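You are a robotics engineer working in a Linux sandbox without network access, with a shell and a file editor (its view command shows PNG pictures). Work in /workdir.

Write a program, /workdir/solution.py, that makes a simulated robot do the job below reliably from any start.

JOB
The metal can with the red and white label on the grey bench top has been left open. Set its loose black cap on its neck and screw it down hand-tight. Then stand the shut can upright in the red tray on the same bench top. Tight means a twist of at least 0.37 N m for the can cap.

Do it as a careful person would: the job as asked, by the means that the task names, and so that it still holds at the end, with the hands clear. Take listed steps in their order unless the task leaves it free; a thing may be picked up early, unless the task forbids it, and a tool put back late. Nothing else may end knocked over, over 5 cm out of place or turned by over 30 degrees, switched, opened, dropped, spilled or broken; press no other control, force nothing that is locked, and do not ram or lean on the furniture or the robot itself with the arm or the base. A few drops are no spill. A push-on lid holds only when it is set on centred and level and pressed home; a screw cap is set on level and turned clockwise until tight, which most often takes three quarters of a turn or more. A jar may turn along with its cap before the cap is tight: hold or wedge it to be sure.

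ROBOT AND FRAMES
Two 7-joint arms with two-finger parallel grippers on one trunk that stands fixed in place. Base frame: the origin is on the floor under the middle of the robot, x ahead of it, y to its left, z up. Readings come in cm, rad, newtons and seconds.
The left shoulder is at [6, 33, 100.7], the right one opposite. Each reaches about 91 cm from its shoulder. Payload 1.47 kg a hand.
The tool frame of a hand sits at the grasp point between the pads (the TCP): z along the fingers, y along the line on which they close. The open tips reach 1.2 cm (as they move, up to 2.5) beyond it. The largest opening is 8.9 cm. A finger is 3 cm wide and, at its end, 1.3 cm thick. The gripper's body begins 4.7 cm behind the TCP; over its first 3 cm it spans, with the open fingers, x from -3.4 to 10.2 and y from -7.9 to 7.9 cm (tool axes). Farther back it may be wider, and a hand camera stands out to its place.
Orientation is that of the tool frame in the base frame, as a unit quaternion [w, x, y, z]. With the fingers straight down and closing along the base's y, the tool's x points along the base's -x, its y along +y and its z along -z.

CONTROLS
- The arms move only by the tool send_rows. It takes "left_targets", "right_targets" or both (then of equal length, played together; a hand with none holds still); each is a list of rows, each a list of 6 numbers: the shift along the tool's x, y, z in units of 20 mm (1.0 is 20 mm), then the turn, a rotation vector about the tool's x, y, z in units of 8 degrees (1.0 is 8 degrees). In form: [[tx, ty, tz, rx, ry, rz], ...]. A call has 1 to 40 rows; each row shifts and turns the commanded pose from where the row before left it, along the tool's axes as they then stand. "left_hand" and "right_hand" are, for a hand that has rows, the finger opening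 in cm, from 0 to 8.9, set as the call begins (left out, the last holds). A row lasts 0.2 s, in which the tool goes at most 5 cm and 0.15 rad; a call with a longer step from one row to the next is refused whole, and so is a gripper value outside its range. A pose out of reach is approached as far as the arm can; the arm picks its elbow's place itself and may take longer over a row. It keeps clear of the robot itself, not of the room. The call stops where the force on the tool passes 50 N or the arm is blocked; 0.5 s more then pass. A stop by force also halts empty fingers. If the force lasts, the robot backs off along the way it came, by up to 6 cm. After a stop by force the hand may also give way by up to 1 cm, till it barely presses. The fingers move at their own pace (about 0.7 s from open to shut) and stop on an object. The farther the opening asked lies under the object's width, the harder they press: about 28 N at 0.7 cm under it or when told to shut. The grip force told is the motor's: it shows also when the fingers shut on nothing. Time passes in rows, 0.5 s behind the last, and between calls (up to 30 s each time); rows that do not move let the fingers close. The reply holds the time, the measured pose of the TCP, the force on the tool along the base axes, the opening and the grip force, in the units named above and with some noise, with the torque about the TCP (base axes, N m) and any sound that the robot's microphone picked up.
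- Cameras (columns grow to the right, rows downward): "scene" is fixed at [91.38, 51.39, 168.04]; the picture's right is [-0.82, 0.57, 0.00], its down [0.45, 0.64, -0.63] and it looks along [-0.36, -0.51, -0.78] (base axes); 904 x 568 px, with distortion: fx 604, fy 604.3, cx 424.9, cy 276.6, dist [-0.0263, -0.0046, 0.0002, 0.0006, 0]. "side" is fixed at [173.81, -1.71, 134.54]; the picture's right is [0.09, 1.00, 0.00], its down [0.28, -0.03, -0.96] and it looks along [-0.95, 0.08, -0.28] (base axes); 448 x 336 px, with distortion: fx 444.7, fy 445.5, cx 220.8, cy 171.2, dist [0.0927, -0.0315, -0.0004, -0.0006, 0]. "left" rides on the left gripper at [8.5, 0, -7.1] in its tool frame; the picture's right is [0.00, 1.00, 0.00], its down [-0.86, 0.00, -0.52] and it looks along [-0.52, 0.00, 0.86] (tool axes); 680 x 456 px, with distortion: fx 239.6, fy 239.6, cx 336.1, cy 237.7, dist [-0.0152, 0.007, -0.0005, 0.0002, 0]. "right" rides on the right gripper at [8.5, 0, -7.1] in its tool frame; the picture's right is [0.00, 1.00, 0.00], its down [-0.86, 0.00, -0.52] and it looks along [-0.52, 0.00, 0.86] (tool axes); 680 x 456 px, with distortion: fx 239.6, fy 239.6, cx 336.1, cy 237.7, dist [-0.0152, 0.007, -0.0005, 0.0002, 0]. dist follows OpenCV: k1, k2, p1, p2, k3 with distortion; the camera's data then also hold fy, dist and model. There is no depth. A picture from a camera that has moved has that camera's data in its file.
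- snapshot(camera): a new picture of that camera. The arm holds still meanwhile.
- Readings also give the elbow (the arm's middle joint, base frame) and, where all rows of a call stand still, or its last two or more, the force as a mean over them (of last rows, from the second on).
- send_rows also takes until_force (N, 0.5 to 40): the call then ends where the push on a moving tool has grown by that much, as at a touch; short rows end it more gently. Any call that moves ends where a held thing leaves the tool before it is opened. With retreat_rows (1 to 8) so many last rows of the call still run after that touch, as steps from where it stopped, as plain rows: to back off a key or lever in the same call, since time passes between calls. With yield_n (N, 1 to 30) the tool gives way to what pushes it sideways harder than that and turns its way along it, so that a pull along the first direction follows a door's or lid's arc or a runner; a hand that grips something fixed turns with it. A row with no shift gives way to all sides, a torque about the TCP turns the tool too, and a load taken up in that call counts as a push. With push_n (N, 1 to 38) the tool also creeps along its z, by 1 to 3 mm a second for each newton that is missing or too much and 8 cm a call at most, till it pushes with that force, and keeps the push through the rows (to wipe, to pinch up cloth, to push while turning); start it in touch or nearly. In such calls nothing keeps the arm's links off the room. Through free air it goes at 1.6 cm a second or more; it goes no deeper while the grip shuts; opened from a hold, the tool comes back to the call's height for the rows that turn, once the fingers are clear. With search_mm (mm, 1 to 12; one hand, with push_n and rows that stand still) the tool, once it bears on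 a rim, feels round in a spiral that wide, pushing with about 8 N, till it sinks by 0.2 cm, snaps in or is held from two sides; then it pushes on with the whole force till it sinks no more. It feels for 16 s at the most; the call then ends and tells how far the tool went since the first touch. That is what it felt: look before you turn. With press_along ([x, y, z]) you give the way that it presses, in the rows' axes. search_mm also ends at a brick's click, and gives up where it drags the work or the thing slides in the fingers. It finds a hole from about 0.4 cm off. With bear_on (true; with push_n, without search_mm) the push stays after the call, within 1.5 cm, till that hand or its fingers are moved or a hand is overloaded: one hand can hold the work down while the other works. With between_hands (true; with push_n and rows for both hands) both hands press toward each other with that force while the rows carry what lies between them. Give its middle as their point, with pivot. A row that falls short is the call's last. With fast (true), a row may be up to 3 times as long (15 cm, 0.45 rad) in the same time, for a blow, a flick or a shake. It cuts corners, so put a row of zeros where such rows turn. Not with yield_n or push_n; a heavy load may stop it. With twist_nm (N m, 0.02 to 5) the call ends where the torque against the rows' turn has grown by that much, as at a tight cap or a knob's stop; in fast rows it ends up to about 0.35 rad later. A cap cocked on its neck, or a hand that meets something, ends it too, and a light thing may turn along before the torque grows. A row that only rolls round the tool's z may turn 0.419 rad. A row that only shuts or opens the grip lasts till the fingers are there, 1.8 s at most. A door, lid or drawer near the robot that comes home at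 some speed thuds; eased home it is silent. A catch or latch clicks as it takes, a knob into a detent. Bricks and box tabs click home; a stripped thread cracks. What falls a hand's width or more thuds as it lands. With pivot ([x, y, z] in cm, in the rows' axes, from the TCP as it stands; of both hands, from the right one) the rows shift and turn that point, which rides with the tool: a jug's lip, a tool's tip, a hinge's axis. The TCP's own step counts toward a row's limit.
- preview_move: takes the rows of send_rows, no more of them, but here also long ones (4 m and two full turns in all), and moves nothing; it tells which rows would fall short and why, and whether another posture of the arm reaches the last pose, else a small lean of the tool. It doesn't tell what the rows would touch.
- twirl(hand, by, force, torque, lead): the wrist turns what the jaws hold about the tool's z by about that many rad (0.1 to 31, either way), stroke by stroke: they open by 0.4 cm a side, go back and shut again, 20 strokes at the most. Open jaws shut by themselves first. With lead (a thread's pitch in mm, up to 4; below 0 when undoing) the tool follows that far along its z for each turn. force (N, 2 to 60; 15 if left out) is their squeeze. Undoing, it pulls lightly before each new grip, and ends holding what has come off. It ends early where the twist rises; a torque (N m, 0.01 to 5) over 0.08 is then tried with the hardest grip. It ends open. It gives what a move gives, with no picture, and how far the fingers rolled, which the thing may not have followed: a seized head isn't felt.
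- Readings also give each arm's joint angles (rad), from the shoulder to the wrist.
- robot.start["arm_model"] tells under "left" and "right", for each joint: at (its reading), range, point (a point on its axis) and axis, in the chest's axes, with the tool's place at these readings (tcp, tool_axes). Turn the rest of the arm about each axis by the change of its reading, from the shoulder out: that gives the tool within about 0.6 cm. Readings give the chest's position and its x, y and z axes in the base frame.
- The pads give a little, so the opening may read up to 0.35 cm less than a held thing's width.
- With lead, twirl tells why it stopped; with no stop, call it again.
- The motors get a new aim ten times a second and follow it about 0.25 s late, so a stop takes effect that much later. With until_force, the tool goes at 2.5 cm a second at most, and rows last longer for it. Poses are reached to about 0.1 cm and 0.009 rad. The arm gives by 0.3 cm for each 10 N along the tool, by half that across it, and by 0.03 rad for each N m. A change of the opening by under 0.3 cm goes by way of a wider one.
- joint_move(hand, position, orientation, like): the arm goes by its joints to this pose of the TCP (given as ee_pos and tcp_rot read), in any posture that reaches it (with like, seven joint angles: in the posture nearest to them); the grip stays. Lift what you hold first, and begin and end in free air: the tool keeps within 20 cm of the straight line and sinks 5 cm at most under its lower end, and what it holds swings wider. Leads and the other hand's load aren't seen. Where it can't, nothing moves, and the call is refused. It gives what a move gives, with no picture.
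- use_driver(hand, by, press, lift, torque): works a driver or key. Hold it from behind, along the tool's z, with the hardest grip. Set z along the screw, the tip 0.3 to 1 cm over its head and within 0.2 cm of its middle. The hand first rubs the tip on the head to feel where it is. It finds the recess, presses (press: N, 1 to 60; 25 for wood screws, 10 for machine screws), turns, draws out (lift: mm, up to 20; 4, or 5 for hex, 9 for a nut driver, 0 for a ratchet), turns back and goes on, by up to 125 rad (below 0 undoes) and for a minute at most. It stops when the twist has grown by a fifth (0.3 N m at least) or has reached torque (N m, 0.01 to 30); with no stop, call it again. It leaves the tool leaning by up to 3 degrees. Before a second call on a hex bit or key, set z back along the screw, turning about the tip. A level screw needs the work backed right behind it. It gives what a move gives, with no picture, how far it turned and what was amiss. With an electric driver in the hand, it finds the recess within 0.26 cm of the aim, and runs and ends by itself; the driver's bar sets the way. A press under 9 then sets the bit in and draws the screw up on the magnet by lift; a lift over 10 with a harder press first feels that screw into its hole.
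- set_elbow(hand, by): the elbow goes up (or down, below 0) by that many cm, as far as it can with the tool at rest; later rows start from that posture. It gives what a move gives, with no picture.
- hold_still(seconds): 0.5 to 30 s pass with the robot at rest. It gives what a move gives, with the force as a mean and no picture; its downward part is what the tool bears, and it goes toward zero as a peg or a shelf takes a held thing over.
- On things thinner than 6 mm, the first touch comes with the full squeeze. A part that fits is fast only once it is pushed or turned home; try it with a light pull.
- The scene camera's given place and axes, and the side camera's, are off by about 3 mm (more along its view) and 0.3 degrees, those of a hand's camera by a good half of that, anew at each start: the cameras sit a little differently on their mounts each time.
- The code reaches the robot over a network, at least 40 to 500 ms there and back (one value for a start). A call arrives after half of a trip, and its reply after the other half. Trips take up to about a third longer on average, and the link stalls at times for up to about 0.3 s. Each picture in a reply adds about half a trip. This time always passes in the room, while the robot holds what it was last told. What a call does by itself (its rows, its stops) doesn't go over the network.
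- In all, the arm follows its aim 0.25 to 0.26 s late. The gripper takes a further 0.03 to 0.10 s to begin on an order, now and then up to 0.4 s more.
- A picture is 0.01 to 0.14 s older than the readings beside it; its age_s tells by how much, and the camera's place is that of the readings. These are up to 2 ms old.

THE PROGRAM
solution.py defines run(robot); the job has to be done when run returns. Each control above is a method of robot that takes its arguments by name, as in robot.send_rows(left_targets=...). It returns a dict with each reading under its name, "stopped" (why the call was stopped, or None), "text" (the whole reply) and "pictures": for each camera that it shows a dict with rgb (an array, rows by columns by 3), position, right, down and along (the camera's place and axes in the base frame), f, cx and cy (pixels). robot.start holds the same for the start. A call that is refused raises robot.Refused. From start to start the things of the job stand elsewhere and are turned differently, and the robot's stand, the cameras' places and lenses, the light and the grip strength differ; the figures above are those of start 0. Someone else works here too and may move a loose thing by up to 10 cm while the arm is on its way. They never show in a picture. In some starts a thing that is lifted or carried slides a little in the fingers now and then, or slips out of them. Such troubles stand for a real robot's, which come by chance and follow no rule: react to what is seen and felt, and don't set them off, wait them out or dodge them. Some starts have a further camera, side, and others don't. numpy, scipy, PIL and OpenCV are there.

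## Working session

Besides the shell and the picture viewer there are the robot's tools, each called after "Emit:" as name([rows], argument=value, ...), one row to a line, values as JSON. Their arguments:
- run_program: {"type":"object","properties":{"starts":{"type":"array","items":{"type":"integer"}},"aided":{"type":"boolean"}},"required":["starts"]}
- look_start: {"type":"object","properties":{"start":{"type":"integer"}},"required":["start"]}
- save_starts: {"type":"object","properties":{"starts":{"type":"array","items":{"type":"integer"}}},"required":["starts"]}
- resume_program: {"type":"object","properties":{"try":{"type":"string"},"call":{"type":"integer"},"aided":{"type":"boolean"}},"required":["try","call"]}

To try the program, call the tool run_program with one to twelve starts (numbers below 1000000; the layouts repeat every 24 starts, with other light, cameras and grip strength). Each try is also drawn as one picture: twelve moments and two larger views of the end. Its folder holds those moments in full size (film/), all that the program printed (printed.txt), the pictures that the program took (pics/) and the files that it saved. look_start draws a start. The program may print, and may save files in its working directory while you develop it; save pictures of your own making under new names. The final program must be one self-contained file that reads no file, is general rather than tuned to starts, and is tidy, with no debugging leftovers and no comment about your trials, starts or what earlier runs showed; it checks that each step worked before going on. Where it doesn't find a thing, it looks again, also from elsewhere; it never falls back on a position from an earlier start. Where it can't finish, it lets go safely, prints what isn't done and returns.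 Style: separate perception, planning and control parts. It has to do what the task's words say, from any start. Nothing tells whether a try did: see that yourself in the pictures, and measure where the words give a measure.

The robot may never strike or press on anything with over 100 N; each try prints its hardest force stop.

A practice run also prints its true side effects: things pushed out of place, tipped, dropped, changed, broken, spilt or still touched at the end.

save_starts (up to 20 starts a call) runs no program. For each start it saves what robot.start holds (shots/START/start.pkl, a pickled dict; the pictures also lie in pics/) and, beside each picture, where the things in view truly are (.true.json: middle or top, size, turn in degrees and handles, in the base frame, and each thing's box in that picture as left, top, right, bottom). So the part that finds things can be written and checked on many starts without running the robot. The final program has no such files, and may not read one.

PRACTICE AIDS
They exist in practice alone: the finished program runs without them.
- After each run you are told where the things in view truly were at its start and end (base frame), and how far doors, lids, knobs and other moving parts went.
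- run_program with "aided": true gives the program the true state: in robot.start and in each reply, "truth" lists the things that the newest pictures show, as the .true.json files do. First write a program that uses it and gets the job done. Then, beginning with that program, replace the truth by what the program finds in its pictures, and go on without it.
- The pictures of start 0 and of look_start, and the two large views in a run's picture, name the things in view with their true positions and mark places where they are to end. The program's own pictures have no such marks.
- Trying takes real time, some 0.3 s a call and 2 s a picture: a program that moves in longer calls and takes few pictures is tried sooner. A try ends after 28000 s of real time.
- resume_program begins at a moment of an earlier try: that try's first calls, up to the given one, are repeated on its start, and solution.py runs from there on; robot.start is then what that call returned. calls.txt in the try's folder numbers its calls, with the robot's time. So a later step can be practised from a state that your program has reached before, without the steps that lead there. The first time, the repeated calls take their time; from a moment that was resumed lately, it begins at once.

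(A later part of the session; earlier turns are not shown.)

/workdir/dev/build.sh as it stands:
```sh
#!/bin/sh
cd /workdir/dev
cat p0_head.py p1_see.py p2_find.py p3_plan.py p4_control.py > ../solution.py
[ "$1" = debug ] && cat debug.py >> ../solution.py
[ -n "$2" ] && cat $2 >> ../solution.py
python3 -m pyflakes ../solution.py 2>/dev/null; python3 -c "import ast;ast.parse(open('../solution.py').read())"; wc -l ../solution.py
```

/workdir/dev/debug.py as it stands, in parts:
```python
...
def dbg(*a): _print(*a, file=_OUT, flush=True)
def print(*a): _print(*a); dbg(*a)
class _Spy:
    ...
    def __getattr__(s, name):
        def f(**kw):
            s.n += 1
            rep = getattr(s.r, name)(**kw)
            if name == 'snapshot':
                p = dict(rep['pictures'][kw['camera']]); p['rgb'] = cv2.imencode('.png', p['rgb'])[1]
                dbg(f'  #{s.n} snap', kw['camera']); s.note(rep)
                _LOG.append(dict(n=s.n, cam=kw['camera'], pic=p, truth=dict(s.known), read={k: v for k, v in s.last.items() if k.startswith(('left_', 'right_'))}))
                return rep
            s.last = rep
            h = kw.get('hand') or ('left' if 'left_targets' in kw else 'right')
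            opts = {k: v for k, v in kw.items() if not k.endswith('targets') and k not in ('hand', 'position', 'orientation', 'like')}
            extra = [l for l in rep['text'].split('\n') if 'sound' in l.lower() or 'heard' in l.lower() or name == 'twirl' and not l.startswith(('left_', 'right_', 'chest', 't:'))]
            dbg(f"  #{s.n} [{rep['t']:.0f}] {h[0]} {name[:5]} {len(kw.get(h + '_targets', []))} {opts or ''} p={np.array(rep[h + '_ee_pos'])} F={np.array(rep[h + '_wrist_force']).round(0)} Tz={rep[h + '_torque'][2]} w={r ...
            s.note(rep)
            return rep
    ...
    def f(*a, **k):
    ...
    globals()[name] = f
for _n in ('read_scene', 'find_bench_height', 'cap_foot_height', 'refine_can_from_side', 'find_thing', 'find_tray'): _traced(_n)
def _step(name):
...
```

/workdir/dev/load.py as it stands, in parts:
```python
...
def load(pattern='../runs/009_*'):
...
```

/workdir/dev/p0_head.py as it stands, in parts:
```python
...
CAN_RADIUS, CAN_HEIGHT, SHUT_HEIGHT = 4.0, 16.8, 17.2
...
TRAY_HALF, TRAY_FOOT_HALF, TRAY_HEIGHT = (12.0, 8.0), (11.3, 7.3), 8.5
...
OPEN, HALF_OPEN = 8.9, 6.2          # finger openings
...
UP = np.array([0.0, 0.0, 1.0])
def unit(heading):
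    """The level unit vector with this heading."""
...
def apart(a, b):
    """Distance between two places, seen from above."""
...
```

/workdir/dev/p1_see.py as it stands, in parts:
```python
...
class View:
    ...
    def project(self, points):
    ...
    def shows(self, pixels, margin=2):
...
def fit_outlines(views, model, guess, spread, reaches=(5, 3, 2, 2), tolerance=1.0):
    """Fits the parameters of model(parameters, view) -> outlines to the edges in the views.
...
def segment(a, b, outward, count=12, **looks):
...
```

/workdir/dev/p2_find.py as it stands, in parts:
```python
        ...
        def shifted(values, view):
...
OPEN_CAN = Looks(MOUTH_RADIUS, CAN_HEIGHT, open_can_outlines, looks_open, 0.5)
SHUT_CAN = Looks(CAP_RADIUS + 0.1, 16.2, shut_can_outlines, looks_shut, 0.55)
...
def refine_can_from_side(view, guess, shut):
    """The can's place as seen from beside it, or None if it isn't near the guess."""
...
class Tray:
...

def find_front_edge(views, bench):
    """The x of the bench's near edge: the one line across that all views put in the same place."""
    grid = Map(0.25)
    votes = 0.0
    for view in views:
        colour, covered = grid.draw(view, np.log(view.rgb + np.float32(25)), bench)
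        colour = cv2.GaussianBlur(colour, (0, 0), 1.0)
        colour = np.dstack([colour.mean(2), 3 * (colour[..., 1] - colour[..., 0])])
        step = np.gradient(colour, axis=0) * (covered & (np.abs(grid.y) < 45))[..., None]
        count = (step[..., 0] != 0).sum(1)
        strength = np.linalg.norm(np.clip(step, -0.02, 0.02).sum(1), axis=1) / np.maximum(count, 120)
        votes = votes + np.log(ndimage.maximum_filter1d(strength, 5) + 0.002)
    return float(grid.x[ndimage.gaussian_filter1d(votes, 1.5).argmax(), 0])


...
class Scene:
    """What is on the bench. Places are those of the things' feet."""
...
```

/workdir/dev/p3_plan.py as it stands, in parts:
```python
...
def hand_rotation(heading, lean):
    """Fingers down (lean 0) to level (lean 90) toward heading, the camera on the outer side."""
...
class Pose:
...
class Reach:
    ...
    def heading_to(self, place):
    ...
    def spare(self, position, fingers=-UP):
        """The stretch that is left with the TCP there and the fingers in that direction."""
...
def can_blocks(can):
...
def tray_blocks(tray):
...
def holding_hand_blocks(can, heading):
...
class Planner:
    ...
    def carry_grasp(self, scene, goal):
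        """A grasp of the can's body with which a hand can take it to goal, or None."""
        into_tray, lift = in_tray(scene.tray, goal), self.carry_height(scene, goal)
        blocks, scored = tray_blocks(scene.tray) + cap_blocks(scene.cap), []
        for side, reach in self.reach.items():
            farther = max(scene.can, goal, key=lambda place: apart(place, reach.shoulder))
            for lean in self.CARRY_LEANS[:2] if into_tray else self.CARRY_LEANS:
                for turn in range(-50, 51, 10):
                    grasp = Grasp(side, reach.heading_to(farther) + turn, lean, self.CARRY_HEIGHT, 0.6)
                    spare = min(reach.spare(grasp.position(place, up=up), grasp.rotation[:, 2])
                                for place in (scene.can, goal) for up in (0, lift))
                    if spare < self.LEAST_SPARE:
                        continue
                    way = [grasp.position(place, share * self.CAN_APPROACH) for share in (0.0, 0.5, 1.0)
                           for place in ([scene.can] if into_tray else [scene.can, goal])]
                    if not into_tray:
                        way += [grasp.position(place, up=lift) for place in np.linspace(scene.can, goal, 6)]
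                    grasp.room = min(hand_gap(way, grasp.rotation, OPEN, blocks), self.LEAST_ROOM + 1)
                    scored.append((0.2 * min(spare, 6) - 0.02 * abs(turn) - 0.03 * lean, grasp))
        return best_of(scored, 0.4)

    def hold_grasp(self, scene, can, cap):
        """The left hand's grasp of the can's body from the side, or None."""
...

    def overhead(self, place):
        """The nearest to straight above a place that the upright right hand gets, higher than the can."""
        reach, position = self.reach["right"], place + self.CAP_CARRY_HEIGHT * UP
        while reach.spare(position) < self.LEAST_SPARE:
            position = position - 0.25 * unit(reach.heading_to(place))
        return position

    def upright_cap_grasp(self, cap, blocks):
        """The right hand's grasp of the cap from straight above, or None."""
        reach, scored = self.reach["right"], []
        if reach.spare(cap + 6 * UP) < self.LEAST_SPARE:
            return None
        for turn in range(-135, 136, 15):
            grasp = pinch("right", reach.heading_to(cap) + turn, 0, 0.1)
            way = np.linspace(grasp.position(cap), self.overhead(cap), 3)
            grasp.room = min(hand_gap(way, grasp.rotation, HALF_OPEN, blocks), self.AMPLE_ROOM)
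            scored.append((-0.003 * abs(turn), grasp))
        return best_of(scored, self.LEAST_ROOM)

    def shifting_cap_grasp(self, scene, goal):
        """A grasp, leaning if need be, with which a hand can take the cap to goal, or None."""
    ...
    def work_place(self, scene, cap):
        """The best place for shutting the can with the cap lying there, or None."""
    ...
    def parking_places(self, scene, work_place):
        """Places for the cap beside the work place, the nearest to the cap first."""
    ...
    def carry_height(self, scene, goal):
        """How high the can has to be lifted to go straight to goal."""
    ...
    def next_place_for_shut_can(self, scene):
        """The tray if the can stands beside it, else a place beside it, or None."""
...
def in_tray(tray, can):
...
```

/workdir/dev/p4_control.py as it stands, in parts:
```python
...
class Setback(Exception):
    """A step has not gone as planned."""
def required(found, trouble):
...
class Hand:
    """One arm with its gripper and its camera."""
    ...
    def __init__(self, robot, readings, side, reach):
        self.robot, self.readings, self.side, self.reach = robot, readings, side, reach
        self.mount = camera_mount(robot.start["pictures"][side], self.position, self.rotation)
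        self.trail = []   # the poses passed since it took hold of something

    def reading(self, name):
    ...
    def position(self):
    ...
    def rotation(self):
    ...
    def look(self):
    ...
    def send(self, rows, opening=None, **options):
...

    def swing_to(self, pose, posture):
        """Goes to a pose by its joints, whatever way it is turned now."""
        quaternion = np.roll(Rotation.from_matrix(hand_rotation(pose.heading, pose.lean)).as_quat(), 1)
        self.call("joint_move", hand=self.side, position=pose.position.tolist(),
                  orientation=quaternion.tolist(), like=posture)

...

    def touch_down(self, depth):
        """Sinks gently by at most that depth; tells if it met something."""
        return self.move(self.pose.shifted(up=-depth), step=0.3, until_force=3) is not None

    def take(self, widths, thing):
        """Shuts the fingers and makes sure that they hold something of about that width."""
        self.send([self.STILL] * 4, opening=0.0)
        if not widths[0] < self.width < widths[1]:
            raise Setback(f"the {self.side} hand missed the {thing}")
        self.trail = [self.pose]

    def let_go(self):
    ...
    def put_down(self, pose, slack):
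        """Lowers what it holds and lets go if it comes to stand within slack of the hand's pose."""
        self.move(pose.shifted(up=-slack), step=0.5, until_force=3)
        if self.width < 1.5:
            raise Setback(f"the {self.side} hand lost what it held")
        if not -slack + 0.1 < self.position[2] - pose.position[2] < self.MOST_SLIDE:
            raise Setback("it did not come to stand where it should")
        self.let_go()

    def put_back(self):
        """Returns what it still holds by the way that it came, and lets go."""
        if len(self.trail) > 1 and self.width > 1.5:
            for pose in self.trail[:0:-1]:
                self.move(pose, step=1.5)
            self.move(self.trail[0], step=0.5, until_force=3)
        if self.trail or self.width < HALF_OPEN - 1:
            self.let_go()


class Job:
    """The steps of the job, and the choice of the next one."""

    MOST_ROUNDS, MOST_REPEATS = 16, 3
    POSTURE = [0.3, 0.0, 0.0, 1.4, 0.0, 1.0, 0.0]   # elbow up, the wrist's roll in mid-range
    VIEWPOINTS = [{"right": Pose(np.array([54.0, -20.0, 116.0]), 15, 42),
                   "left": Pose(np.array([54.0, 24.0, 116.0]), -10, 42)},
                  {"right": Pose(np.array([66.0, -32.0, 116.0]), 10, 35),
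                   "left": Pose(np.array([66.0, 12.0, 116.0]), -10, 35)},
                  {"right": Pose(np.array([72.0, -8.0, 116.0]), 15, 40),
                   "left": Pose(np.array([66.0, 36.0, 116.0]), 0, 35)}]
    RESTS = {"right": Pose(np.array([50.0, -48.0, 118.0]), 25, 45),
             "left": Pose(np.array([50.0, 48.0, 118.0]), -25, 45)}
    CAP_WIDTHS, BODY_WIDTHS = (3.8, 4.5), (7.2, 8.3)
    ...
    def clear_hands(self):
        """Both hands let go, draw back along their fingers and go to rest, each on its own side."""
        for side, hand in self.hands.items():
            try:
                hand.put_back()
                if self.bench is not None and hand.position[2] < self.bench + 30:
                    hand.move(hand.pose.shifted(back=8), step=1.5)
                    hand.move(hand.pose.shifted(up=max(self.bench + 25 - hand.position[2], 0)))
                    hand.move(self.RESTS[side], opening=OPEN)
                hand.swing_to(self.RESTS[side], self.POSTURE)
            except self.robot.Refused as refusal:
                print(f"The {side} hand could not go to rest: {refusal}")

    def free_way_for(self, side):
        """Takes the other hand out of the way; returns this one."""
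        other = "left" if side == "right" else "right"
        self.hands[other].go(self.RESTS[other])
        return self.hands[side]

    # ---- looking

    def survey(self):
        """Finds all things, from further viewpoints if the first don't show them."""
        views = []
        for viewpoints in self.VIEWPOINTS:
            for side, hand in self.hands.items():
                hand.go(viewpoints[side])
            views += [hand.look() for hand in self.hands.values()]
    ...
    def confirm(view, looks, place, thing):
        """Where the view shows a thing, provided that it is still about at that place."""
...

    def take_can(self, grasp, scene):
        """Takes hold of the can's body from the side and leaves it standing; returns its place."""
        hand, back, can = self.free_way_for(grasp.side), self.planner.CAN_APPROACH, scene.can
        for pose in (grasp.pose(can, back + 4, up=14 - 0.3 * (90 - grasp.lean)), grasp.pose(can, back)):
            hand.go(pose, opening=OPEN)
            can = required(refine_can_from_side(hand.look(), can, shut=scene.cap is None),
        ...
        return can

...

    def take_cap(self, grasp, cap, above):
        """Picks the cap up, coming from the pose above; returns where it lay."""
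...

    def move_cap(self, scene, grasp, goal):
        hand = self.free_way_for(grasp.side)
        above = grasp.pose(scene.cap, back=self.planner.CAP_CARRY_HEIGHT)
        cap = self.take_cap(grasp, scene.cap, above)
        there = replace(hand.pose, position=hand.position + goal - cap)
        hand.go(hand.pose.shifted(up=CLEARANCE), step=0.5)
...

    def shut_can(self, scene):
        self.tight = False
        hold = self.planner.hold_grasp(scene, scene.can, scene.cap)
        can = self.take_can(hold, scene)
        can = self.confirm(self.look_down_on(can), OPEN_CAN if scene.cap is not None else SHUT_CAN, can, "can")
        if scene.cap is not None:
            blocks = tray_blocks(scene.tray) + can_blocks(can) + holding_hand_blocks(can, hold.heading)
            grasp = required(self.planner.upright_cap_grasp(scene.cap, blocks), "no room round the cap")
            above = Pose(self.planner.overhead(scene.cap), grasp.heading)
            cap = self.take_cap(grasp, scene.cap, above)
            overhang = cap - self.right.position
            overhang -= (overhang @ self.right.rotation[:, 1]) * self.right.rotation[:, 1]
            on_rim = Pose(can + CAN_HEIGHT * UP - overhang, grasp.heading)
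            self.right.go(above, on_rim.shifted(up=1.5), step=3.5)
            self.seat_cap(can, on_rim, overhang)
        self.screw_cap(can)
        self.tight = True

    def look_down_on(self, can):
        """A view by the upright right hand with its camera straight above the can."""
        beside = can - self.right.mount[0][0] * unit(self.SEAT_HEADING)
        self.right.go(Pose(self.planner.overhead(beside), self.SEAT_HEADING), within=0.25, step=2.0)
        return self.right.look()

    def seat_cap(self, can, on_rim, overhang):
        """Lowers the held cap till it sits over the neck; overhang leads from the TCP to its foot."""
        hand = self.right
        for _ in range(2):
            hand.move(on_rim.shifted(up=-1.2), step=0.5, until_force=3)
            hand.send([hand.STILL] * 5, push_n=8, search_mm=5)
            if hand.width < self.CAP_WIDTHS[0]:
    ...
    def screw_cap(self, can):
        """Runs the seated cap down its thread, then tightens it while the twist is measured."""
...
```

View /workdir/pics/z.png

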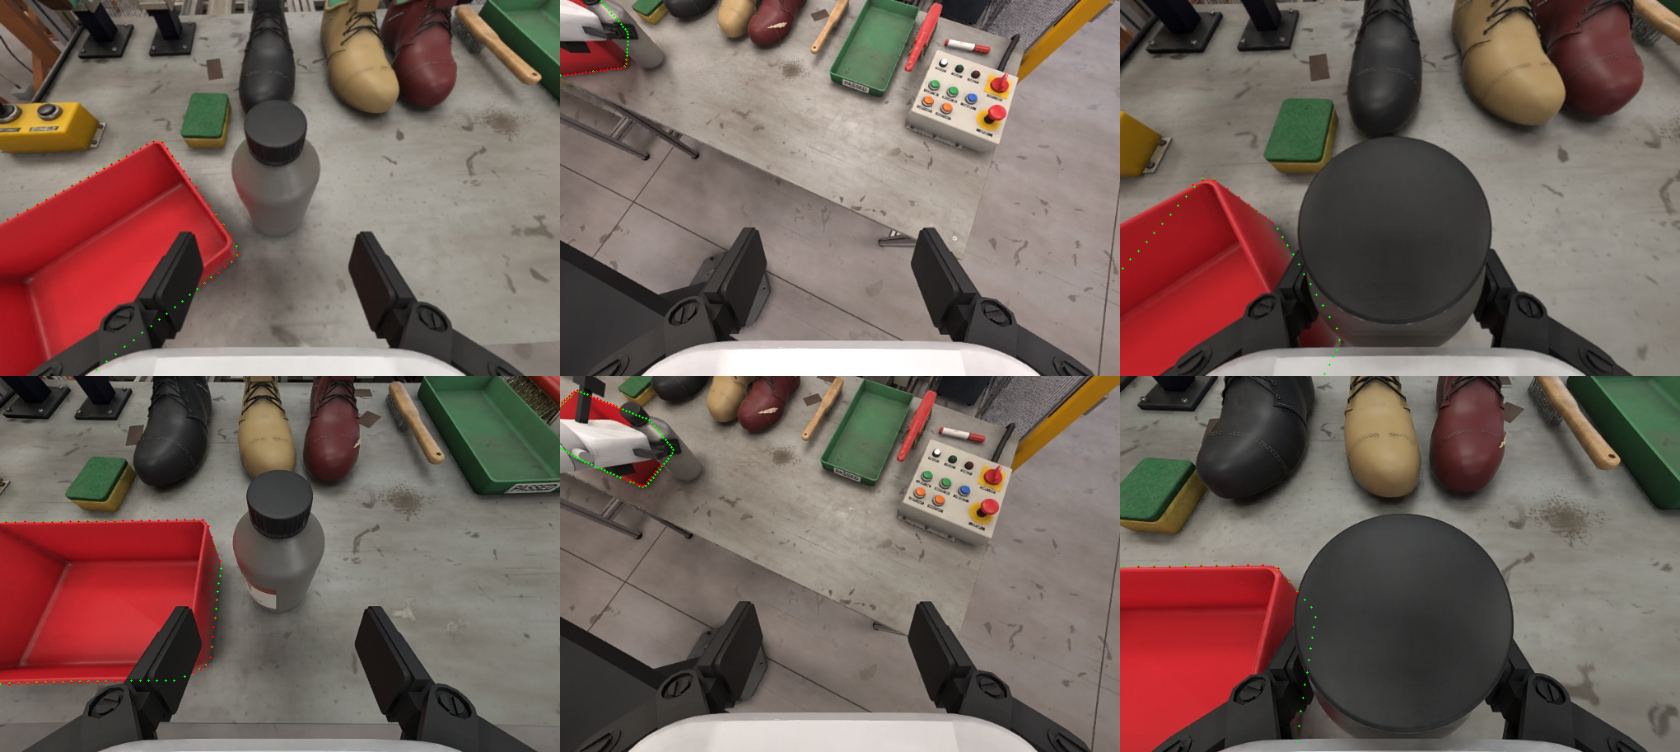

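```bash
cd /workdir/dev; cat > jumps.py <<'EOF'
import sys,glob,re,numpy as np
for d in sorted(glob.glob('/workdir/runs/'+sys.argv[1])):
    try: L=open(d+'/log.txt').read().split('\n')
    except: continue
    last={}; w={'l':8.9,'r':8.9}; held_recent=0; call=''
    for l in L:
        m=re.match(r'\s+#(\d+) \[(\d+)\] (\w) .* w=([\d.-]+)',l)
        if m:
            call=l; prev=min(w.values()); w[m[3]]=float(m[4]); 
            gripping=any(x<5 or 7<x<8.4 for x in w.values())
            held_recent=2 if gripping and not (7<w['l']<8.4 and w['r']>6 and 'cap' in step) else max(0,held_recent-1)
        if l.startswith('=='): step=l
        m=re.match(r'\s+TRUE (.*?) \[(.*)\] ',l)
        if m:
            p=np.array(eval('['+m[2]+']'))
            if m[1] in last and np.linalg.norm(p-last[m[1]])>1.5 and (not held_recent or 'tray' in m[1]): print(d[-12:],m[1],last[m[1]],'->',p,step,call[:110])
            last[m[1]]=p
EOF
python3 jumps.py '01[78]_*'
```

```text
/018_start11 ment can [67.6  7.9 96.7] -> [  9.2 -16.8  15.5] == clear_hands   #137 [309] r send_ 6  p=[ 62.42   4.07 105.08] F=[ 0.  0. -0.] Tz=0.04 w=8.89 q=-2.2  ['heard: thud, thud, t
/018_start11 ment can [  9.2 -16.8  15.5] -> [  8.  -17.3   8.5] == clear_hands   #138 [310] r send_ 1  p=[ 62.42   4.05 105.08] F=[-1. -1. -0.] Tz=0.02 w=8.89 q=-2.2  ['heard: thud']
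```

```bash
cd /workdir/dev; python3 - <<'EOF'
s=open('p4_control.py').read()
a=s.index("    def swing_to("); b=s.index("    def touch_down(")
s=s[:a]+'''    def rows(self, way, step):
        """The rows that lead straight from pose to pose, at most step cm each."""
        rows, frame = [], self.rotation
        for start, goal in zip((self.pose, *way), way):
            angles = [(pose.heading, pose.lean) for pose in (start, goal)]
            count = 1 + int(max(np.linalg.norm(goal.position - start.position) / step,
                                np.linalg.norm(np.subtract(*angles)) / max(6.5, step)))
            shift = (goal.position - start.position) / count
            for heading, lean in np.linspace(*angles, count + 1)[1:]:
                turn = Rotation.from_matrix(frame.T @ hand_rotation(heading, lean))
                rows.append([*(shift @ frame / 2), *(turn.as_rotvec(degrees=True) / 8)])
                frame = hand_rotation(heading, lean)
        return np.array(rows).tolist()

    def swing_to(self, pose, elbow=0.0):
        """Goes to a pose by its joints: the elbow up and swung by that many rad, the wrist not wound."""
        outward = np.radians(self.reach.heading_to(pose.position)) * (1 if self.side == "right" else -1)
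        quaternion = np.roll(Rotation.from_matrix(hand_rotation(pose.heading, pose.lean)).as_quat(), 1)
        self.call("joint_move", hand=self.side, position=pose.position.tolist(),
                  orientation=quaternion.tolist(), like=[outward + elbow, 0.5, -elbow, 1.5, 0.0, 0.5, 0.0])

    def line_up(self, start, *way):
        """Swings to start, in free air, into a posture from which the arm can follow the whole way."""
        for elbow in (0.0, -0.9, 0.9):
            self.swing_to(start, elbow)
            preview = self.robot.preview_move(**{f"{self.side}_targets": self.rows(way, step=25)})
            if "fall short" not in preview["text"]:
                return
        raise Setback(f"the {self.side} arm cannot follow the planned way")

    def move(self, *way, step=3.0, **options):
        """Goes straight from pose to pose; returns why it stopped early, or None."""
        return self.send(self.rows(way, step), **options)

    def go(self, *way, within=0.4, **options):
        """Goes along the poses and makes sure that it is at the last, still holding what it held."""
        goal = way[-1]
        if self.taken_at:
            self.highest = max(self.highest, *(pose.position[2] for pose in way))
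        for poses in [way] + 4 * [[goal]]:
            stopped = self.move(*poses, **options)
            self.check_hold()
            miss = np.linalg.norm(goal.position - self.position)
            if stopped or miss < within or miss > 3:
                break
        if miss > within + 0.3:
            raise Setback(f"the {self.side} hand did not get through: {stopped or 'out of reach'}")

    def check_hold(self):
        if self.taken_at and self.width < 1.0:
            raise Setback(f"the {self.side} hand lost what it held")

'''+s[b:]
s=s.replace('''        self.trail = []   # the poses passed since it took hold of something
''','''        self.taken_at = None   # the pose in which it took what it holds
        self.highest = 0.0     # how high it has carried that
''')
s=s.replace("        self.trail = [self.pose]\n","        self.taken_at, self.highest = self.pose, self.position[2]\n")
s=s.replace("        self.trail = []\n        self.send([self.STILL] * 3","        self.taken_at = None\n        self.send([self.STILL] * 3")
s=s.replace('''        if self.width < 1.5:
            raise Setback(f"the {self.side} hand lost what it held")
        if not -slack''','''        self.check_hold()
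        if not -slack''')
a=s.index("    def put_back("); b=s.index("class Job:")
s=s[:a]+'''    def put_back(self):
        """Returns what it still holds to where it took it, and lets go."""
        if self.taken_at and self.width > 1.0 and self.highest > self.taken_at.position[2]:
            above = [pose.shifted(up=self.highest - pose.position[2]) for pose in (self.pose, self.taken_at)]
            self.move(above[0], step=1.0)
            self.move(above[1], step=2.0)
            self.move(self.taken_at.shifted(up=-0.5), step=0.5, until_force=3)
        if self.taken_at or self.width < HALF_OPEN - 1:
            self.let_go()


'''+s[b:]
s=s.replace('''    POSTURE = [0.3, 0.0, 0.0, 1.4, 0.0, 1.0, 0.0]   # elbow up, the wrist's roll in mid-range
''','''    FREE_AIR = 30.0   # over the bench: from this height on, an arm may swing by its joints
''')
s=s.replace("hand.position[2] < self.bench + 30:","hand.position[2] < self.bench + self.FREE_AIR - 1:")
s=s.replace("hand.swing_to(self.RESTS[side], self.POSTURE)","hand.swing_to(self.RESTS[side])")
a=s.index("    def free_way_for("); b=s.index("    # ---- looking")
s=s[:a]+'''    def line_up(self, side, *way):
        """Brings a hand over the first pose of its way, the other one at rest unless it is holding."""
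        hand, other = (self.left, self.right) if side == "left" else (self.right, self.left)
        if not other.taken_at:
            other.go(self.RESTS[other.side])
        hand.line_up(self.planner.raised(side, way[0], self.bench + self.FREE_AIR), *way)
        return hand

'''+s[b:]
a=s.index("    def take_can("); b=s.index("    def take_cap(")
s=s[:a]+'''    def take_can(self, grasp, scene, *onward):
        """Takes hold of the can's body from the side and leaves it standing; returns its place."""
        back, can = self.planner.CAN_APPROACH, scene.can
        lookouts = [(back + 4, 0.3 * grasp.lean - 13), (back, 0)]
        hand = self.line_up(grasp.side, *(grasp.pose(can, *at) for at in lookouts), grasp.pose(can), *onward)
        for at in lookouts:
            hand.go(grasp.pose(can, *at), opening=OPEN)
            view = hand.look()
            can = required(refine_can_from_side(view, can, shut=scene.cap is None),
                           "the can is no longer where it was")
        if tray_has_moved(view, scene.tray):
            raise Setback("the tray is no longer where it was")
        hand.go(grasp.pose(can, back=7), within=0.15)
        hand.go(grasp.pose(can), within=0.2, step=1.0, until_force=4)
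        hand.take(self.BODY_WIDTHS, "can")
        return can

    def move_can(self, scene, goal):
        grasp = required(self.planner.carry_grasp(scene, goal), "the can cannot be grasped")
        hand, lift = self.hands[grasp.side], self.planner.carry_height(scene, goal)
        over_goal = grasp.pose(goal, up=lift)
        can = self.take_can(grasp, scene, grasp.pose(scene.can, up=lift), over_goal, grasp.pose(goal))
        lifted = grasp.pose(can, up=lift)
        hand.go(lifted, lifted, over_goal, over_goal, step=2.5 if lift > TRAY_HEIGHT else 1.5)
        hand.put_down(grasp.pose(goal), slack=0.8)

'''+s[b:]
s=s.replace('''        hand = self.free_way_for(grasp.side)
        above = grasp.pose(scene.cap, back=self.planner.CAP_CARRY_HEIGHT)
''','''        above = grasp.pose(scene.cap, back=self.planner.CAP_CARRY_HEIGHT)
        hand = self.line_up(grasp.side, above, grasp.pose(scene.cap), grasp.pose(goal))
''')
a=s.index("    def shut_can("); b=s.index("    def seat_cap(")
s=s[:a]+'''    def shut_can(self, scene):
        self.tight = False
        hold = self.planner.hold_grasp(scene, scene.can, scene.cap)
        can = self.take_can(hold, scene)
        if scene.cap is None:
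            can = self.look_down_on(can, SHUT_CAN)
        else:
            blocks = tray_blocks(scene.tray) + can_blocks(can) + holding_hand_blocks(can, hold.heading)
            grasp = required(self.planner.upright_cap_grasp(scene.cap, blocks), "no room round the cap")
            above = Pose(self.planner.overhead(scene.cap), grasp.heading)
            can = self.look_down_on(can, OPEN_CAN, above, grasp.pose(scene.cap), above,
                                    grasp.pose(can, up=CAN_HEIGHT))
            cap = self.take_cap(grasp, scene.cap, above)
            overhang = cap - self.right.position
            overhang -= (overhang @ self.right.rotation[:, 1]) * self.right.rotation[:, 1]
            on_rim = Pose(can + CAN_HEIGHT * UP - overhang, grasp.heading)
            self.right.go(above, on_rim.shifted(up=1.5), step=3.5)
            self.seat_cap(can, on_rim, overhang)
        self.screw_cap(can)
        self.tight = True

    def look_down_on(self, can, looks, *onward):
        """The can's place, as the upright right hand sees it with its camera straight above."""
        beside = can - self.right.mount[0][0] * unit(self.SEAT_HEADING)
        lookout = Pose(self.planner.overhead(beside), self.SEAT_HEADING)
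        hand = self.line_up("right", lookout, *onward, Pose(can + CAN_HEIGHT * UP, self.SEAT_HEADING))
        hand.go(lookout, within=0.25, step=2.0)
        return self.confirm(hand.look(), looks, can, "can")

'''+s[b:]
open('p4_control.py','w').write(s)

s=open('p3_plan.py').read()
a=s.index("    def overhead("); b=s.index("    def upright_cap_grasp(")
s=s[:a]+'''    def raised(self, side, pose, height):
        """The pose lifted to that height, and drawn toward the shoulder as far as the reach asks."""
        reach, pose = self.reach[side], pose.shifted(up=height - pose.position[2])
        fingers = hand_rotation(pose.heading, pose.lean)[:, 2]
        while reach.spare(pose.position, fingers) < self.LEAST_SPARE:
            pose = replace(pose, position=pose.position - 0.25 * unit(reach.heading_to(pose.position)))
        return pose

    def overhead(self, place):
        """The nearest to straight above a place that the upright right hand gets, higher than the can."""
        return self.raised("right", Pose(place, 0.0), place[2] + self.CAP_CARRY_HEIGHT).position

'''+s[b:]
s=s.replace('''                    scored.append((0.2 * min(spare, 6) - 0.02 * abs(turn) - 0.03 * lean, grasp))''','''                    across = abs(farther[1] - reach.shoulder[1])
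                    scored.append((0.2 * min(spare, 6) - 0.02 * (abs(turn) + across) - 0.03 * lean, grasp))''')
open('p3_plan.py','w').write(s)

s=open('p2_find.py').read()
s=s.replace('''def find_front_edge(''','''def tray_has_moved(view, tray):
    """Tells if a close view, which may show just a part of the rim, contradicts the tray's place."""
    def rim(values, _):
        sides = [(values[3] + 90 * turn, TRAY_HALF[turn % 2], TRAY_HALF[1 - turn % 2] - 1) for turn in range(4)]
        middles = [values[:3] + TRAY_HEIGHT * UP + out * unit(heading) for heading, out, _ in sides]
        return [segment(middle - half * unit(heading + 90), middle + half * unit(heading + 90),
                        unit(heading), 25, contrast=-1, image="redness", least_step=0.08)
                for middle, (heading, _, half) in zip(middles, sides)]

    expected = [*tray.centre, tray.heading]
    if np.mean([view.shows(view.project(side.points), 20) for side in rim(np.array(expected), view)]) < 0.4:
        return False
    values, support = fit_outlines([view], rim, expected, [2, 2, 0.05, 5], (20, 12, 6, 4), tolerance=2.0)
    return support.mean() < 0.1 or apart(values, tray.centre) > 1.5


def find_front_edge(''')
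open('p2_find.py','w').write(s)
s=open('debug.py').read()
s=s.replace("            s.last = rep\n","            if name == 'preview_move':\n                s.n -= 1; dbg('      preview', rep['text'][:300].replace('\\n', ' ')); return rep\n            s.last = rep\n")
s=s.replace("'find_tray'):","'find_tray', 'tray_has_moved'):")
open('debug.py','w').write(s)
EOF
cat > exp13.py <<'EOF'
def experiment(spy):
    job=Job(spy); job.clear_hands(); job.bench=80.; P=job.planner
    class Stop(Exception): pass
    real=Hand.line_up
    def fake(self,start,*way):
        out=[]
        for elbow in (0,-.9,.9):
            try: self.swing_to(start,elbow)
            except spy.Refused as e: out.append('REFUSED '+str(e)[:150]); continue
            rep=spy.preview_move(**{f'{self.side}_targets':self.rows(way,step=25)})
            ok='fall short' not in rep['text']; out.append(f"{self.reading('joint angles').round(1)} {'ok' if ok else rep['text'][:200]}")
            if ok: break
        dbg('LINE',tag,self.side,start.position.round(),round(start.heading),start.lean,*out)
        if not hasattr(job,'k'): job.k=1; print(list(rep.keys()),rep['text'])
        self.swing_to(job.RESTS[self.side]); raise Stop
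    Hand.line_up=fake
    def attempt(f,*a):
        try: f(*a)
        except Stop: pass
    for i,s,edge,tc,ty,can,cap in pickle.load(open('/workdir/dev/layouts.pkl','rb')):
        sc=Scene(80,max(edge,55),Tray(tc,ty),can,cap); w=P.work_place(sc,cap)
        if w is None:
            w=P.work_place(sc,None); pk=P.parking_places(sc,w)[0]; g=P.shifting_cap_grasp(sc,pk); tag=f'{i} park'; attempt(job.move_cap,sc,g,pk); sc.cap=cap=pk; w=P.work_place(sc,cap)
        tag=f'{i} towork'; attempt(job.move_can,sc,w); sc.can=w
        hold=P.hold_grasp(sc,w,cap); tag=f'{i} hold'; attempt(job.take_can,hold,sc)
        g=P.upright_cap_grasp(cap,tray_blocks(sc.tray)+can_blocks(w)+holding_hand_blocks(w,hold.heading)); above=Pose(P.overhead(cap),g.heading)
        tag=f'{i} cap'; attempt(job.look_down_on,w,OPEN_CAN,above,g.pose(cap),above,g.pose(w,up=CAN_HEIGHT)); sc.cap=None
        for k in range(2):
            b=P.next_place_for_shut_can(sc); tag=f'{i} tray{k}'; attempt(job.move_can,sc,b)
            if in_tray(sc.tray,b): break
            sc.can=b
EOF
./build.sh debug exp13.py
```

```text
1290 ../solution.py
```

Emit:
run_program(starts=[0], aided=true)

```text
start 0: the program ran to its end; ended at 955 s after 486 calls; force stops 0; side effects: none; picture: runs/021_start0/film.png
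truly, at the start (base frame, cm): empty cement can middle [78.3, -5.5, 88.4], turned -178.0 degrees; red parts tray middle [73.1, 27.4, 84.2], turned 119.0 degrees
truly, at the end (base frame, cm): empty cement can middle [78.3, -5.5, 88.4], turned -178.0 degrees; red parts tray middle [73.1, 27.4, 84.2], turned 119.0 degrees
truly, parts that move: left out button slides from 0 (shut) to 4 (open) mm: -0 at the start, -0 to -0 on the way, -0 at the end; right out button slides from 0 (shut) to 4 (open) mm: -0 at the start, -0 to -0 on the way, -0 at the end
['stopped', 'text', 'every row is in reach', 'truth', 'pictures'] every row is in reach
```

```bash
cd /workdir; grep LINE runs/021_start0/log.txt | wc -l; grep LINE runs/021_start0/log.txt | grep -i "short\|REFUSED" | cut -c1-420; grep LINE runs/021_start0/log.txt | head -22 | cut -c1-130; grep joint runs/021_start0/log.txt | head -6 | cut -c1-200
```

```text
121
LINE 0 towork right [ 67. -10. 110.] 21 55 [ 0.4  0.1 -0.   2.  -0.   0.1  0. ] ok
LINE 0 hold left [ 53.  -1. 110.] -25 83.0 [-1.1 -0.8  1.5  2.5 -0.2 -0.8  0.9] ok
LINE 0 cap right [ 64. -15. 110.] 75 0.0 [ 0.3  0.6  0.   0.9 -0.   1.7 -1. ] ok
LINE 0 tray0 right [ 55. -13. 110.] 29 55 [ 0.3 -0.3  0.2  2.4  0.8  0.1 -0.8] ok
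LINE 0 tray1 left [ 68.  12. 110.] -18 55 [-0.1  0.1  0.4  2.  -0.2  0.1  0.2] ok
LINE 1 towork right [ 47. -16. 110.] 20 55 [ 0.1 -0.7  0.3  2.7  0.6  0.2 -0.4] ok
LINE 1 hold left [ 50.  -6. 110.] -25 83.0 [-0.9 -0.9  1.5  2.4 -0.1 -0.6  1. ] ok
LINE 1 cap right [ 61. -20. 110.] 75 0.0 [ 0.2  0.3  0.   1.2 -0.   1.6 -1.1] ok
LINE 1 tray0 right [ 54. -20. 110.] 40 55 [ 0.9 -0.5 -0.6  2.5  0.5  0.3 -0.9] ok
LINE 1 tray1 left [ 56.  18. 110.] 8 55 [-0.5 -0.5  0.8  2.4 -0.4  0.2  0.9] ok
LINE 2 towork right [ 65.  -6. 110.] 24 55 [ 0.4  0.1  0.   2.1 -0.   0.   0. ] ok
LINE 2 hold left [ 55.  -5. 110.] -25 83.0 [ 0.1  0.4  0.9  2.2  0.7 -1.  -0.7] ok
LINE 2 cap right [ 66. -19. 110.] 75 0.0 [ 0.2  0.6  0.   0.8 -0.   1.7 -1.1] ok
LINE 2 tray0 right [ 58. -18. 110.] 34 55 [ 1.  -0.4 -0.6  2.4  0.5  0.2 -0.8] ok
LINE 2 tray1 left [ 56.  13. 110.] -22 55 [-0.2 -0.3  0.6  2.4  0.9  0.1 -0.7] ok
LINE 3 towork right [ 67.   3. 110.] 31 55 [ 0.9  0.3 -0.3  1.8  0.3  0.1 -0.3] ok
LINE 3 hold left [ 50.   6. 110.] -25 83.0 [-0.7  0.9  1.8  2.6  0.6 -1.3 -1.2] ok
LINE 3 cap right [ 61.  -8. 110.] 75 0.0 [ 0.5  0.5 -0.1  0.9  0.   1.7 -0.9] ok
LINE 3 tray0 right [ 53.  -7. 110.] 33 55 [ 0.2 -0.3  0.3  2.4  0.8  0.1 -0.7] ok
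LINE 3 tray1 left [ 59.   9. 110.] 0 55 [-0.6 -0.3  1.   2.2 -0.6  0.3  1. ] ok
LINE 4 towork right [ 77.  -6. 110.] 21 55 [ 0.6  0.4 -0.2  1.6  0.2  0.2 -0.2] ok
LINE 4 hold left [ 53. -24. 110.] -25 83.0 [ 1.3  0.7 -0.2  1.4  1.2 -0.7 -0.9] ok
  #1 [3] r joint 0  p=[ 50.   -48.04 117.95] F=[ 1. -0.  0.] Tz=0.01 w=8.89 q=[ 0.2 -0.5 -0.6  2.1  0.4  1.  -1. ]  
  #2 [6] l joint 0  p=[ 49.95  48.03 117.95] F=[-1.  0.  1.] Tz=0.0 w=8.88 q=[ 0.2 -0.5 -0.6  2.1  0.4  1.  -1. ]  
  #4 [12] r joint 0  p=[ 67.08  -9.79 110.02] F=[1. 0. 1.] Tz=0.01 w=8.89 q=[ 0.4  0.1 -0.   2.  -0.   0.1  0. ]  
  #5 [14] r joint 0  p=[ 49.86 -48.05 117.97] F=[-0. -0. -0.] Tz=0.05 w=8.89 q=[ 0.2 -0.5 -0.6  2.1  0.4  0.9 -1. ]  
  #7 [19] l joint 0  p=[ 53.38  -1.2  109.95] F=[-0.  0.  0.] Tz=-0.02 w=8.88 q=[-1.1 -0.8  1.5  2.5 -0.2 -0.8  0.9]  
  #8 [22] l joint 0  p=[ 50.03  47.95 117.95] F=[0. 0. 0.] Tz=0.01 w=8.88 q=[ 0.2 -0.5 -0.6  2.1  0.4  1.  -1. ]  
```

```bash
cd /workdir/dev; sed -i 's/if "fall short" not in preview\["text"\]:/if "every row is in reach" in preview["text"]:/' p4_control.py; ./build.sh debug
```

```text
1259 ../solution.py
```

Emit:
run_program(starts=[3,11,12,14,15,16,17,18,19,20,21,23], aided=true)

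```text
start 3: the program ran to its end; ended at 300 s after 136 calls; force stops 0; side effects: none; picture: runs/022_start3/film.png
truly, at the start (base frame, cm): empty cement can middle [77.1, 9.1, 88.4], turned -177.0 degrees; red parts tray middle [67.7, 29.2, 84.2], turned -89.0 degrees; can cap middle [67.0, -15.0, 80.8], turned -90.0 degrees
truly, at the end (base frame, cm): empty cement can middle [67.6, 29.5, 88.8], turned -177.0 degrees; red parts tray middle [67.7, 29.2, 84.2], turned -89.0 degrees; can cap middle [67.6, 29.5, 96.8], turned 6.0 degrees; sponge middle [89.0, 39.5, 81.6]
truly, parts that move: left out button slides from 0 (shut) to 4 (open) mm: -0 at the start, -0 to -0 on the way, -0 at the end; enabling button slides from 0 (shut) to 4 (open) mm: -0 at the start, -0 to -0 on the way, -0 at the end
The cap is tightened to 0.68 N m.
Done: the can is shut tight and stands in the tray.

start 11: the program ran to its end; ended at 282 s after 131 calls; force stops 0; side effects: none; picture: runs/022_start11/film.png
truly, at the start (base frame, cm): empty cement can middle [70.3, -10.2, 88.4], turned 180.0 degrees; red parts tray middle [70.4, 23.0, 84.2], turned 70.0 degrees
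truly, at the end (base frame, cm): empty cement can middle [70.3, 23.1, 88.8], turned 172.0 degrees; red parts tray middle [70.4, 23.0, 84.2], turned 70.0 degrees; can cap middle [70.4, 23.1, 96.8], turned -6.0 degrees
truly, parts that move: left out button slides from 0 (shut) to 4 (open) mm: -0 at the start, -0 to -0 on the way, -0 at the end; enabling button slides from 0 (shut) to 4 (open) mm: -0 at the start, -0 to -0 on the way, -0 at the end; mode switch turns from 0 (shut) to 60 (open) degrees: 0 at the start, 0 to 0 on the way, 0 at the end
The cap is tightened to 0.63 N m.
Done: the can is shut tight and stands in the tray.

start 12: the program ran to its end; ended at 350 s after 164 calls; force stops 0; side effects: none; picture: runs/022_start12/film.png
truly, at the start (base frame, cm): empty cement can middle [83.6, -0.6, 88.4], turned 136.0 degrees; red parts tray middle [71.0, 47.4, 84.2], turned -54.0 degrees
truly, at the end (base frame, cm): empty cement can middle [70.6, 47.9, 88.8], turned 131.0 degrees; red parts tray middle [71.0, 47.4, 84.2], turned -54.0 degrees; can cap middle [70.6, 47.9, 96.8], turned 12.0 degrees
truly, parts that move: left out button slides from 0 (shut) to 4 (open) mm: -0 at the start, -0 to -0 on the way, -0 at the end; enabling button slides from 0 (shut) to 4 (open) mm: -0 at the start, -0 to -0 on the way, -0 at the end; mode switch turns from 0 (shut) to 60 (open) degrees: 0 at the start, 0 to 0 on the way, 0 at the end
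The cap is tightened to 0.62 N m.
Done: the can is shut tight and stands in the tray.

start 14: the program ran to its end; ended at 322 s after 134 calls; force stops 0; side effects: none; picture: runs/022_start14/film.png
truly, at the start (base frame, cm): empty cement can middle [79.8, 9.1, 88.4], turned 151.0 degrees; red parts tray middle [67.0, 30.9, 84.2], turned -78.0 degrees
truly, at the end (base frame, cm): empty cement can middle [66.8, 30.9, 88.8], turned 149.0 degrees; red parts tray middle [67.0, 30.9, 84.2], turned -78.0 degrees; can cap middle [66.8, 30.9, 96.8], turned 6.0 degrees; sponge middle [89.0, 39.5, 81.6]
truly, parts that move: left out button slides from 0 (shut) to 4 (open) mm: -0 at the start, -0 to -0 on the way, -0 at the end; enabling button slides from 0 (shut) to 4 (open) mm: -0 at the start, -0 to -0 on the way, -0 at the end; mode switch turns from 0 (shut) to 60 (open) degrees: 0 at the start, 0 to 0 on the way, 0 at the end
The cap is tightened to 0.64 N m.
Done: the can is shut tight and stands in the tray.

start 15: the program ran to its end; ended at 310 s after 144 calls; force stops 0; side effects: none; picture: runs/022_start15/film.png
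truly, at the start (base frame, cm): empty cement can middle [81.8, -9.2, 88.4], turned 41.0 degrees; red parts tray middle [71.6, 40.3, 84.2], turned 15.0 degrees
truly, at the end (base frame, cm): empty cement can middle [71.3, 39.9, 88.8], turned 47.0 degrees; red parts tray middle [71.6, 40.3, 84.2], turned 15.0 degrees; can cap middle [71.3, 39.9, 96.8], turned 9.0 degrees
truly, parts that move: left out button slides from 0 (shut) to 4 (open) mm: -0 at the start, -0 to -0 on the way, -0 at the end; right out button slides from 0 (shut) to 4 (open) mm: -0 at the start, -0 to -0 on the way, -0 at the end; left in button slides from 0 (shut) to 4 (open) mm: -0 at the start, -0 to -0 on the way, -0 at the end; right in button slides from 0 (shut) to 4 (open) mm: -0 at the start, -0 to -0 on the way, -0 at the end; enabling button slides from 0 (shut) to 4 (open) mm: -0 at the start, -0 to -0 on the way, -0 at the end; mode switch turns from 0 (shut) to 60 (open) degrees: 0 at the start, 0 to 0 on the way, 0 at the end
The cap is tightened to 0.69 N m.
Done: the can is shut tight and stands in the tray.

start 16: the program ran to its end; ended at 286 s after 128 calls; force stops 0; side effects: none; picture: runs/022_start16/film.png
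truly, at the start (base frame, cm): empty cement can middle [76.7, -3.3, 88.4], turned 129.0 degrees; red parts tray middle [74.3, 34.0, 84.2], turned 67.0 degrees
truly, at the end (base frame, cm): empty cement can middle [74.1, 34.1, 88.8], turned 136.0 degrees; red parts tray middle [74.3, 34.0, 84.2], turned 67.0 degrees; can cap middle [74.1, 34.1, 96.8], turned 13.0 degrees
truly, parts that move: left out button slides from 0 (shut) to 4 (open) mm: -0 at the start, -0 to -0 on the way, -0 at the end; enabling button slides from 0 (shut) to 4 (open) mm: -0 at the start, -0 to -0 on the way, -0 at the end; mode switch turns from 0 (shut) to 60 (open) degrees: 0 at the start, 0 to 0 on the way, 0 at the end
The cap is tightened to 0.71 N m.
Done: the can is shut tight and stands in the tray.

start 17: the program ran to its end; ended at 404 s after 179 calls; force stops 0; side effects: red tray was pushed out of place; picture: runs/022_start17/film.png
truly, at the start (base frame, cm): empty cement can middle [78.4, -8.7, 88.4], turned -73.0 degrees; red parts tray middle [72.4, 19.6, 84.2], turned -90.0 degrees
truly, at the end (base frame, cm): empty cement can middle [71.8, 26.0, 88.8], turned -68.0 degrees; red parts tray middle [72.2, 25.7, 84.2], turned -93.0 degrees; can cap middle [71.8, 26.0, 96.8], turned 3.0 degrees
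truly, parts that move: left out button slides from 0 (shut) to 4 (open) mm: -0 at the start, -0 to -0 on the way, -0 at the end; enabling button slides from 0 (shut) to 4 (open) mm: -0 at the start, -0 to -0 on the way, -0 at the end; mode switch turns from 0 (shut) to 60 (open) degrees: 0 at the start, 0 to 0 on the way, 0 at the end
The cap is tightened to 0.66 N m.
Setback: the left hand lost what it held
Setback: the right hand lost what it held
Done: the can is shut tight and stands in the tray.

start 18: the program ran to its end; ended at 306 s after 135 calls; force stops 0; side effects: none; picture: runs/022_start18/film.png
truly, at the start (base frame, cm): empty cement can middle [77.5, -6.4, 88.4], turned -7.0 degrees; red parts tray middle [70.8, 30.5, 84.2], turned 23.0 degrees
truly, at the end (base frame, cm): empty cement can middle [70.7, 30.6, 88.8], turned -10.0 degrees; red parts tray middle [70.8, 30.5, 84.2], turned 23.0 degrees; can cap middle [70.7, 30.6, 96.8], turned 5.0 degrees
truly, parts that move: left out button slides from 0 (shut) to 4 (open) mm: -0 at the start, -0 to -0 on the way, -0 at the end; enabling button slides from 0 (shut) to 4 (open) mm: -0 at the start, -0 to -0 on the way, -0 at the end; mode switch turns from 0 (shut) to 60 (open) degrees: 0 at the start, 0 to 0 on the way, 0 at the end
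The cap is tightened to 0.62 N m.
Done: the can is shut tight and stands in the tray.

start 19: the program ran to its end; ended at 368 s after 178 calls; force stops 0; side effects: none; picture: runs/022_start19/film.png
truly, at the start (base frame, cm): empty cement can middle [73.2, -9.8, 88.4], turned -109.0 degrees; red parts tray middle [74.0, 10.7, 84.2], turned -151.0 degrees
truly, at the end (base frame, cm): empty cement can middle [73.9, 10.6, 88.8], turned -133.0 degrees; red parts tray middle [74.0, 10.7, 84.2], turned -151.0 degrees; can cap middle [73.9, 10.6, 96.8], turned -10.0 degrees
truly, parts that move: left out button slides from 0 (shut) to 4 (open) mm: -0 at the start, -0 to -0 on the way, -0 at the end
Setback: it found no way there; nothing moved
The cap is tightened to 0.65 N m.
Setback: the right hand lost what it held
Done: the can is shut tight and stands in the tray.

start 20: the program ran to its end; ended at 327 s after 160 calls; force stops 0; side effects: none; picture: runs/022_start20/film.png
truly, at the start (base frame, cm): empty cement can middle [80.6, 3.9, 88.4], turned -59.0 degrees; red parts tray middle [67.6, 31.8, 84.2], turned -152.0 degrees; can cap middle [67.0, -25.0, 80.8], turned -90.0 degrees
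truly, at the end (base frame, cm): empty cement can middle [67.5, 32.0, 88.8], turned -61.0 degrees; red parts tray middle [67.6, 31.8, 84.2], turned -152.0 degrees; can cap middle [67.5, 32.0, 96.8], turned 4.0 degrees; sponge middle [89.0, 29.5, 81.6]
truly, parts that move: left out button slides from 0 (shut) to 4 (open) mm: -0 at the start, -0 to -0 on the way, -0 at the end; enabling button slides from 0 (shut) to 4 (open) mm: -0 at the start, -0 to -0 on the way, -0 at the end; mode switch turns from 0 (shut) to 60 (open) degrees: 0 at the start, 0 to 0 on the way, 0 at the end
The cap is tightened to 0.73 N m.
Setback: the tray is no longer where it was
Setback: the tray is no longer where it was
Done: the can is shut tight and stands in the tray.

start 21: the program ran to its end; ended at 416 s after 199 calls; force stops 0; side effects: none; picture: runs/022_start21/film.png
truly, at the start (base frame, cm): empty cement can middle [83.6, -5.4, 88.4], turned 32.0 degrees; red parts tray middle [70.7, 18.8, 84.2], turned 69.0 degrees
truly, at the end (base frame, cm): empty cement can middle [67.4, -1.2, 88.4], turned 31.0 degrees; red parts tray middle [70.7, 18.8, 84.2], turned 69.0 degrees
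truly, parts that move: left out button slides from 0 (shut) to 4 (open) mm: -0 at the start, -0 to -0 on the way, -0 at the end
The cap is tightened to 0.68 N m.
Setback: the right hand did not get through: out of reach
Setback: the right hand did not get through: out of reach
Setback: the right hand did not get through: out of reach
Not done: the can does not stand shut in the tray.

start 23: the program ran to its end; ended at 249 s after 105 calls; force stops 0; side effects: none; picture: runs/022_start23/film.png
truly, at the start (base frame, cm): empty cement can middle [79.0, -12.1, 88.4], turned -49.0 degrees; red parts tray middle [70.9, 8.2, 84.2], turned -2.0 degrees
truly, at the end (base frame, cm): empty cement can middle [70.5, 8.3, 88.8], turned -50.0 degrees; red parts tray middle [70.9, 8.2, 84.2], turned -2.0 degrees; can cap middle [70.5, 8.3, 96.7], turned 8.0 degrees
truly, parts that move: left out button slides from 0 (shut) to 4 (open) mm: -0 at the start, -0 to -0 on the way, -0 at the end
The cap is tightened to 0.66 N m.
Done: the can is shut tight and stands in the tray.
```

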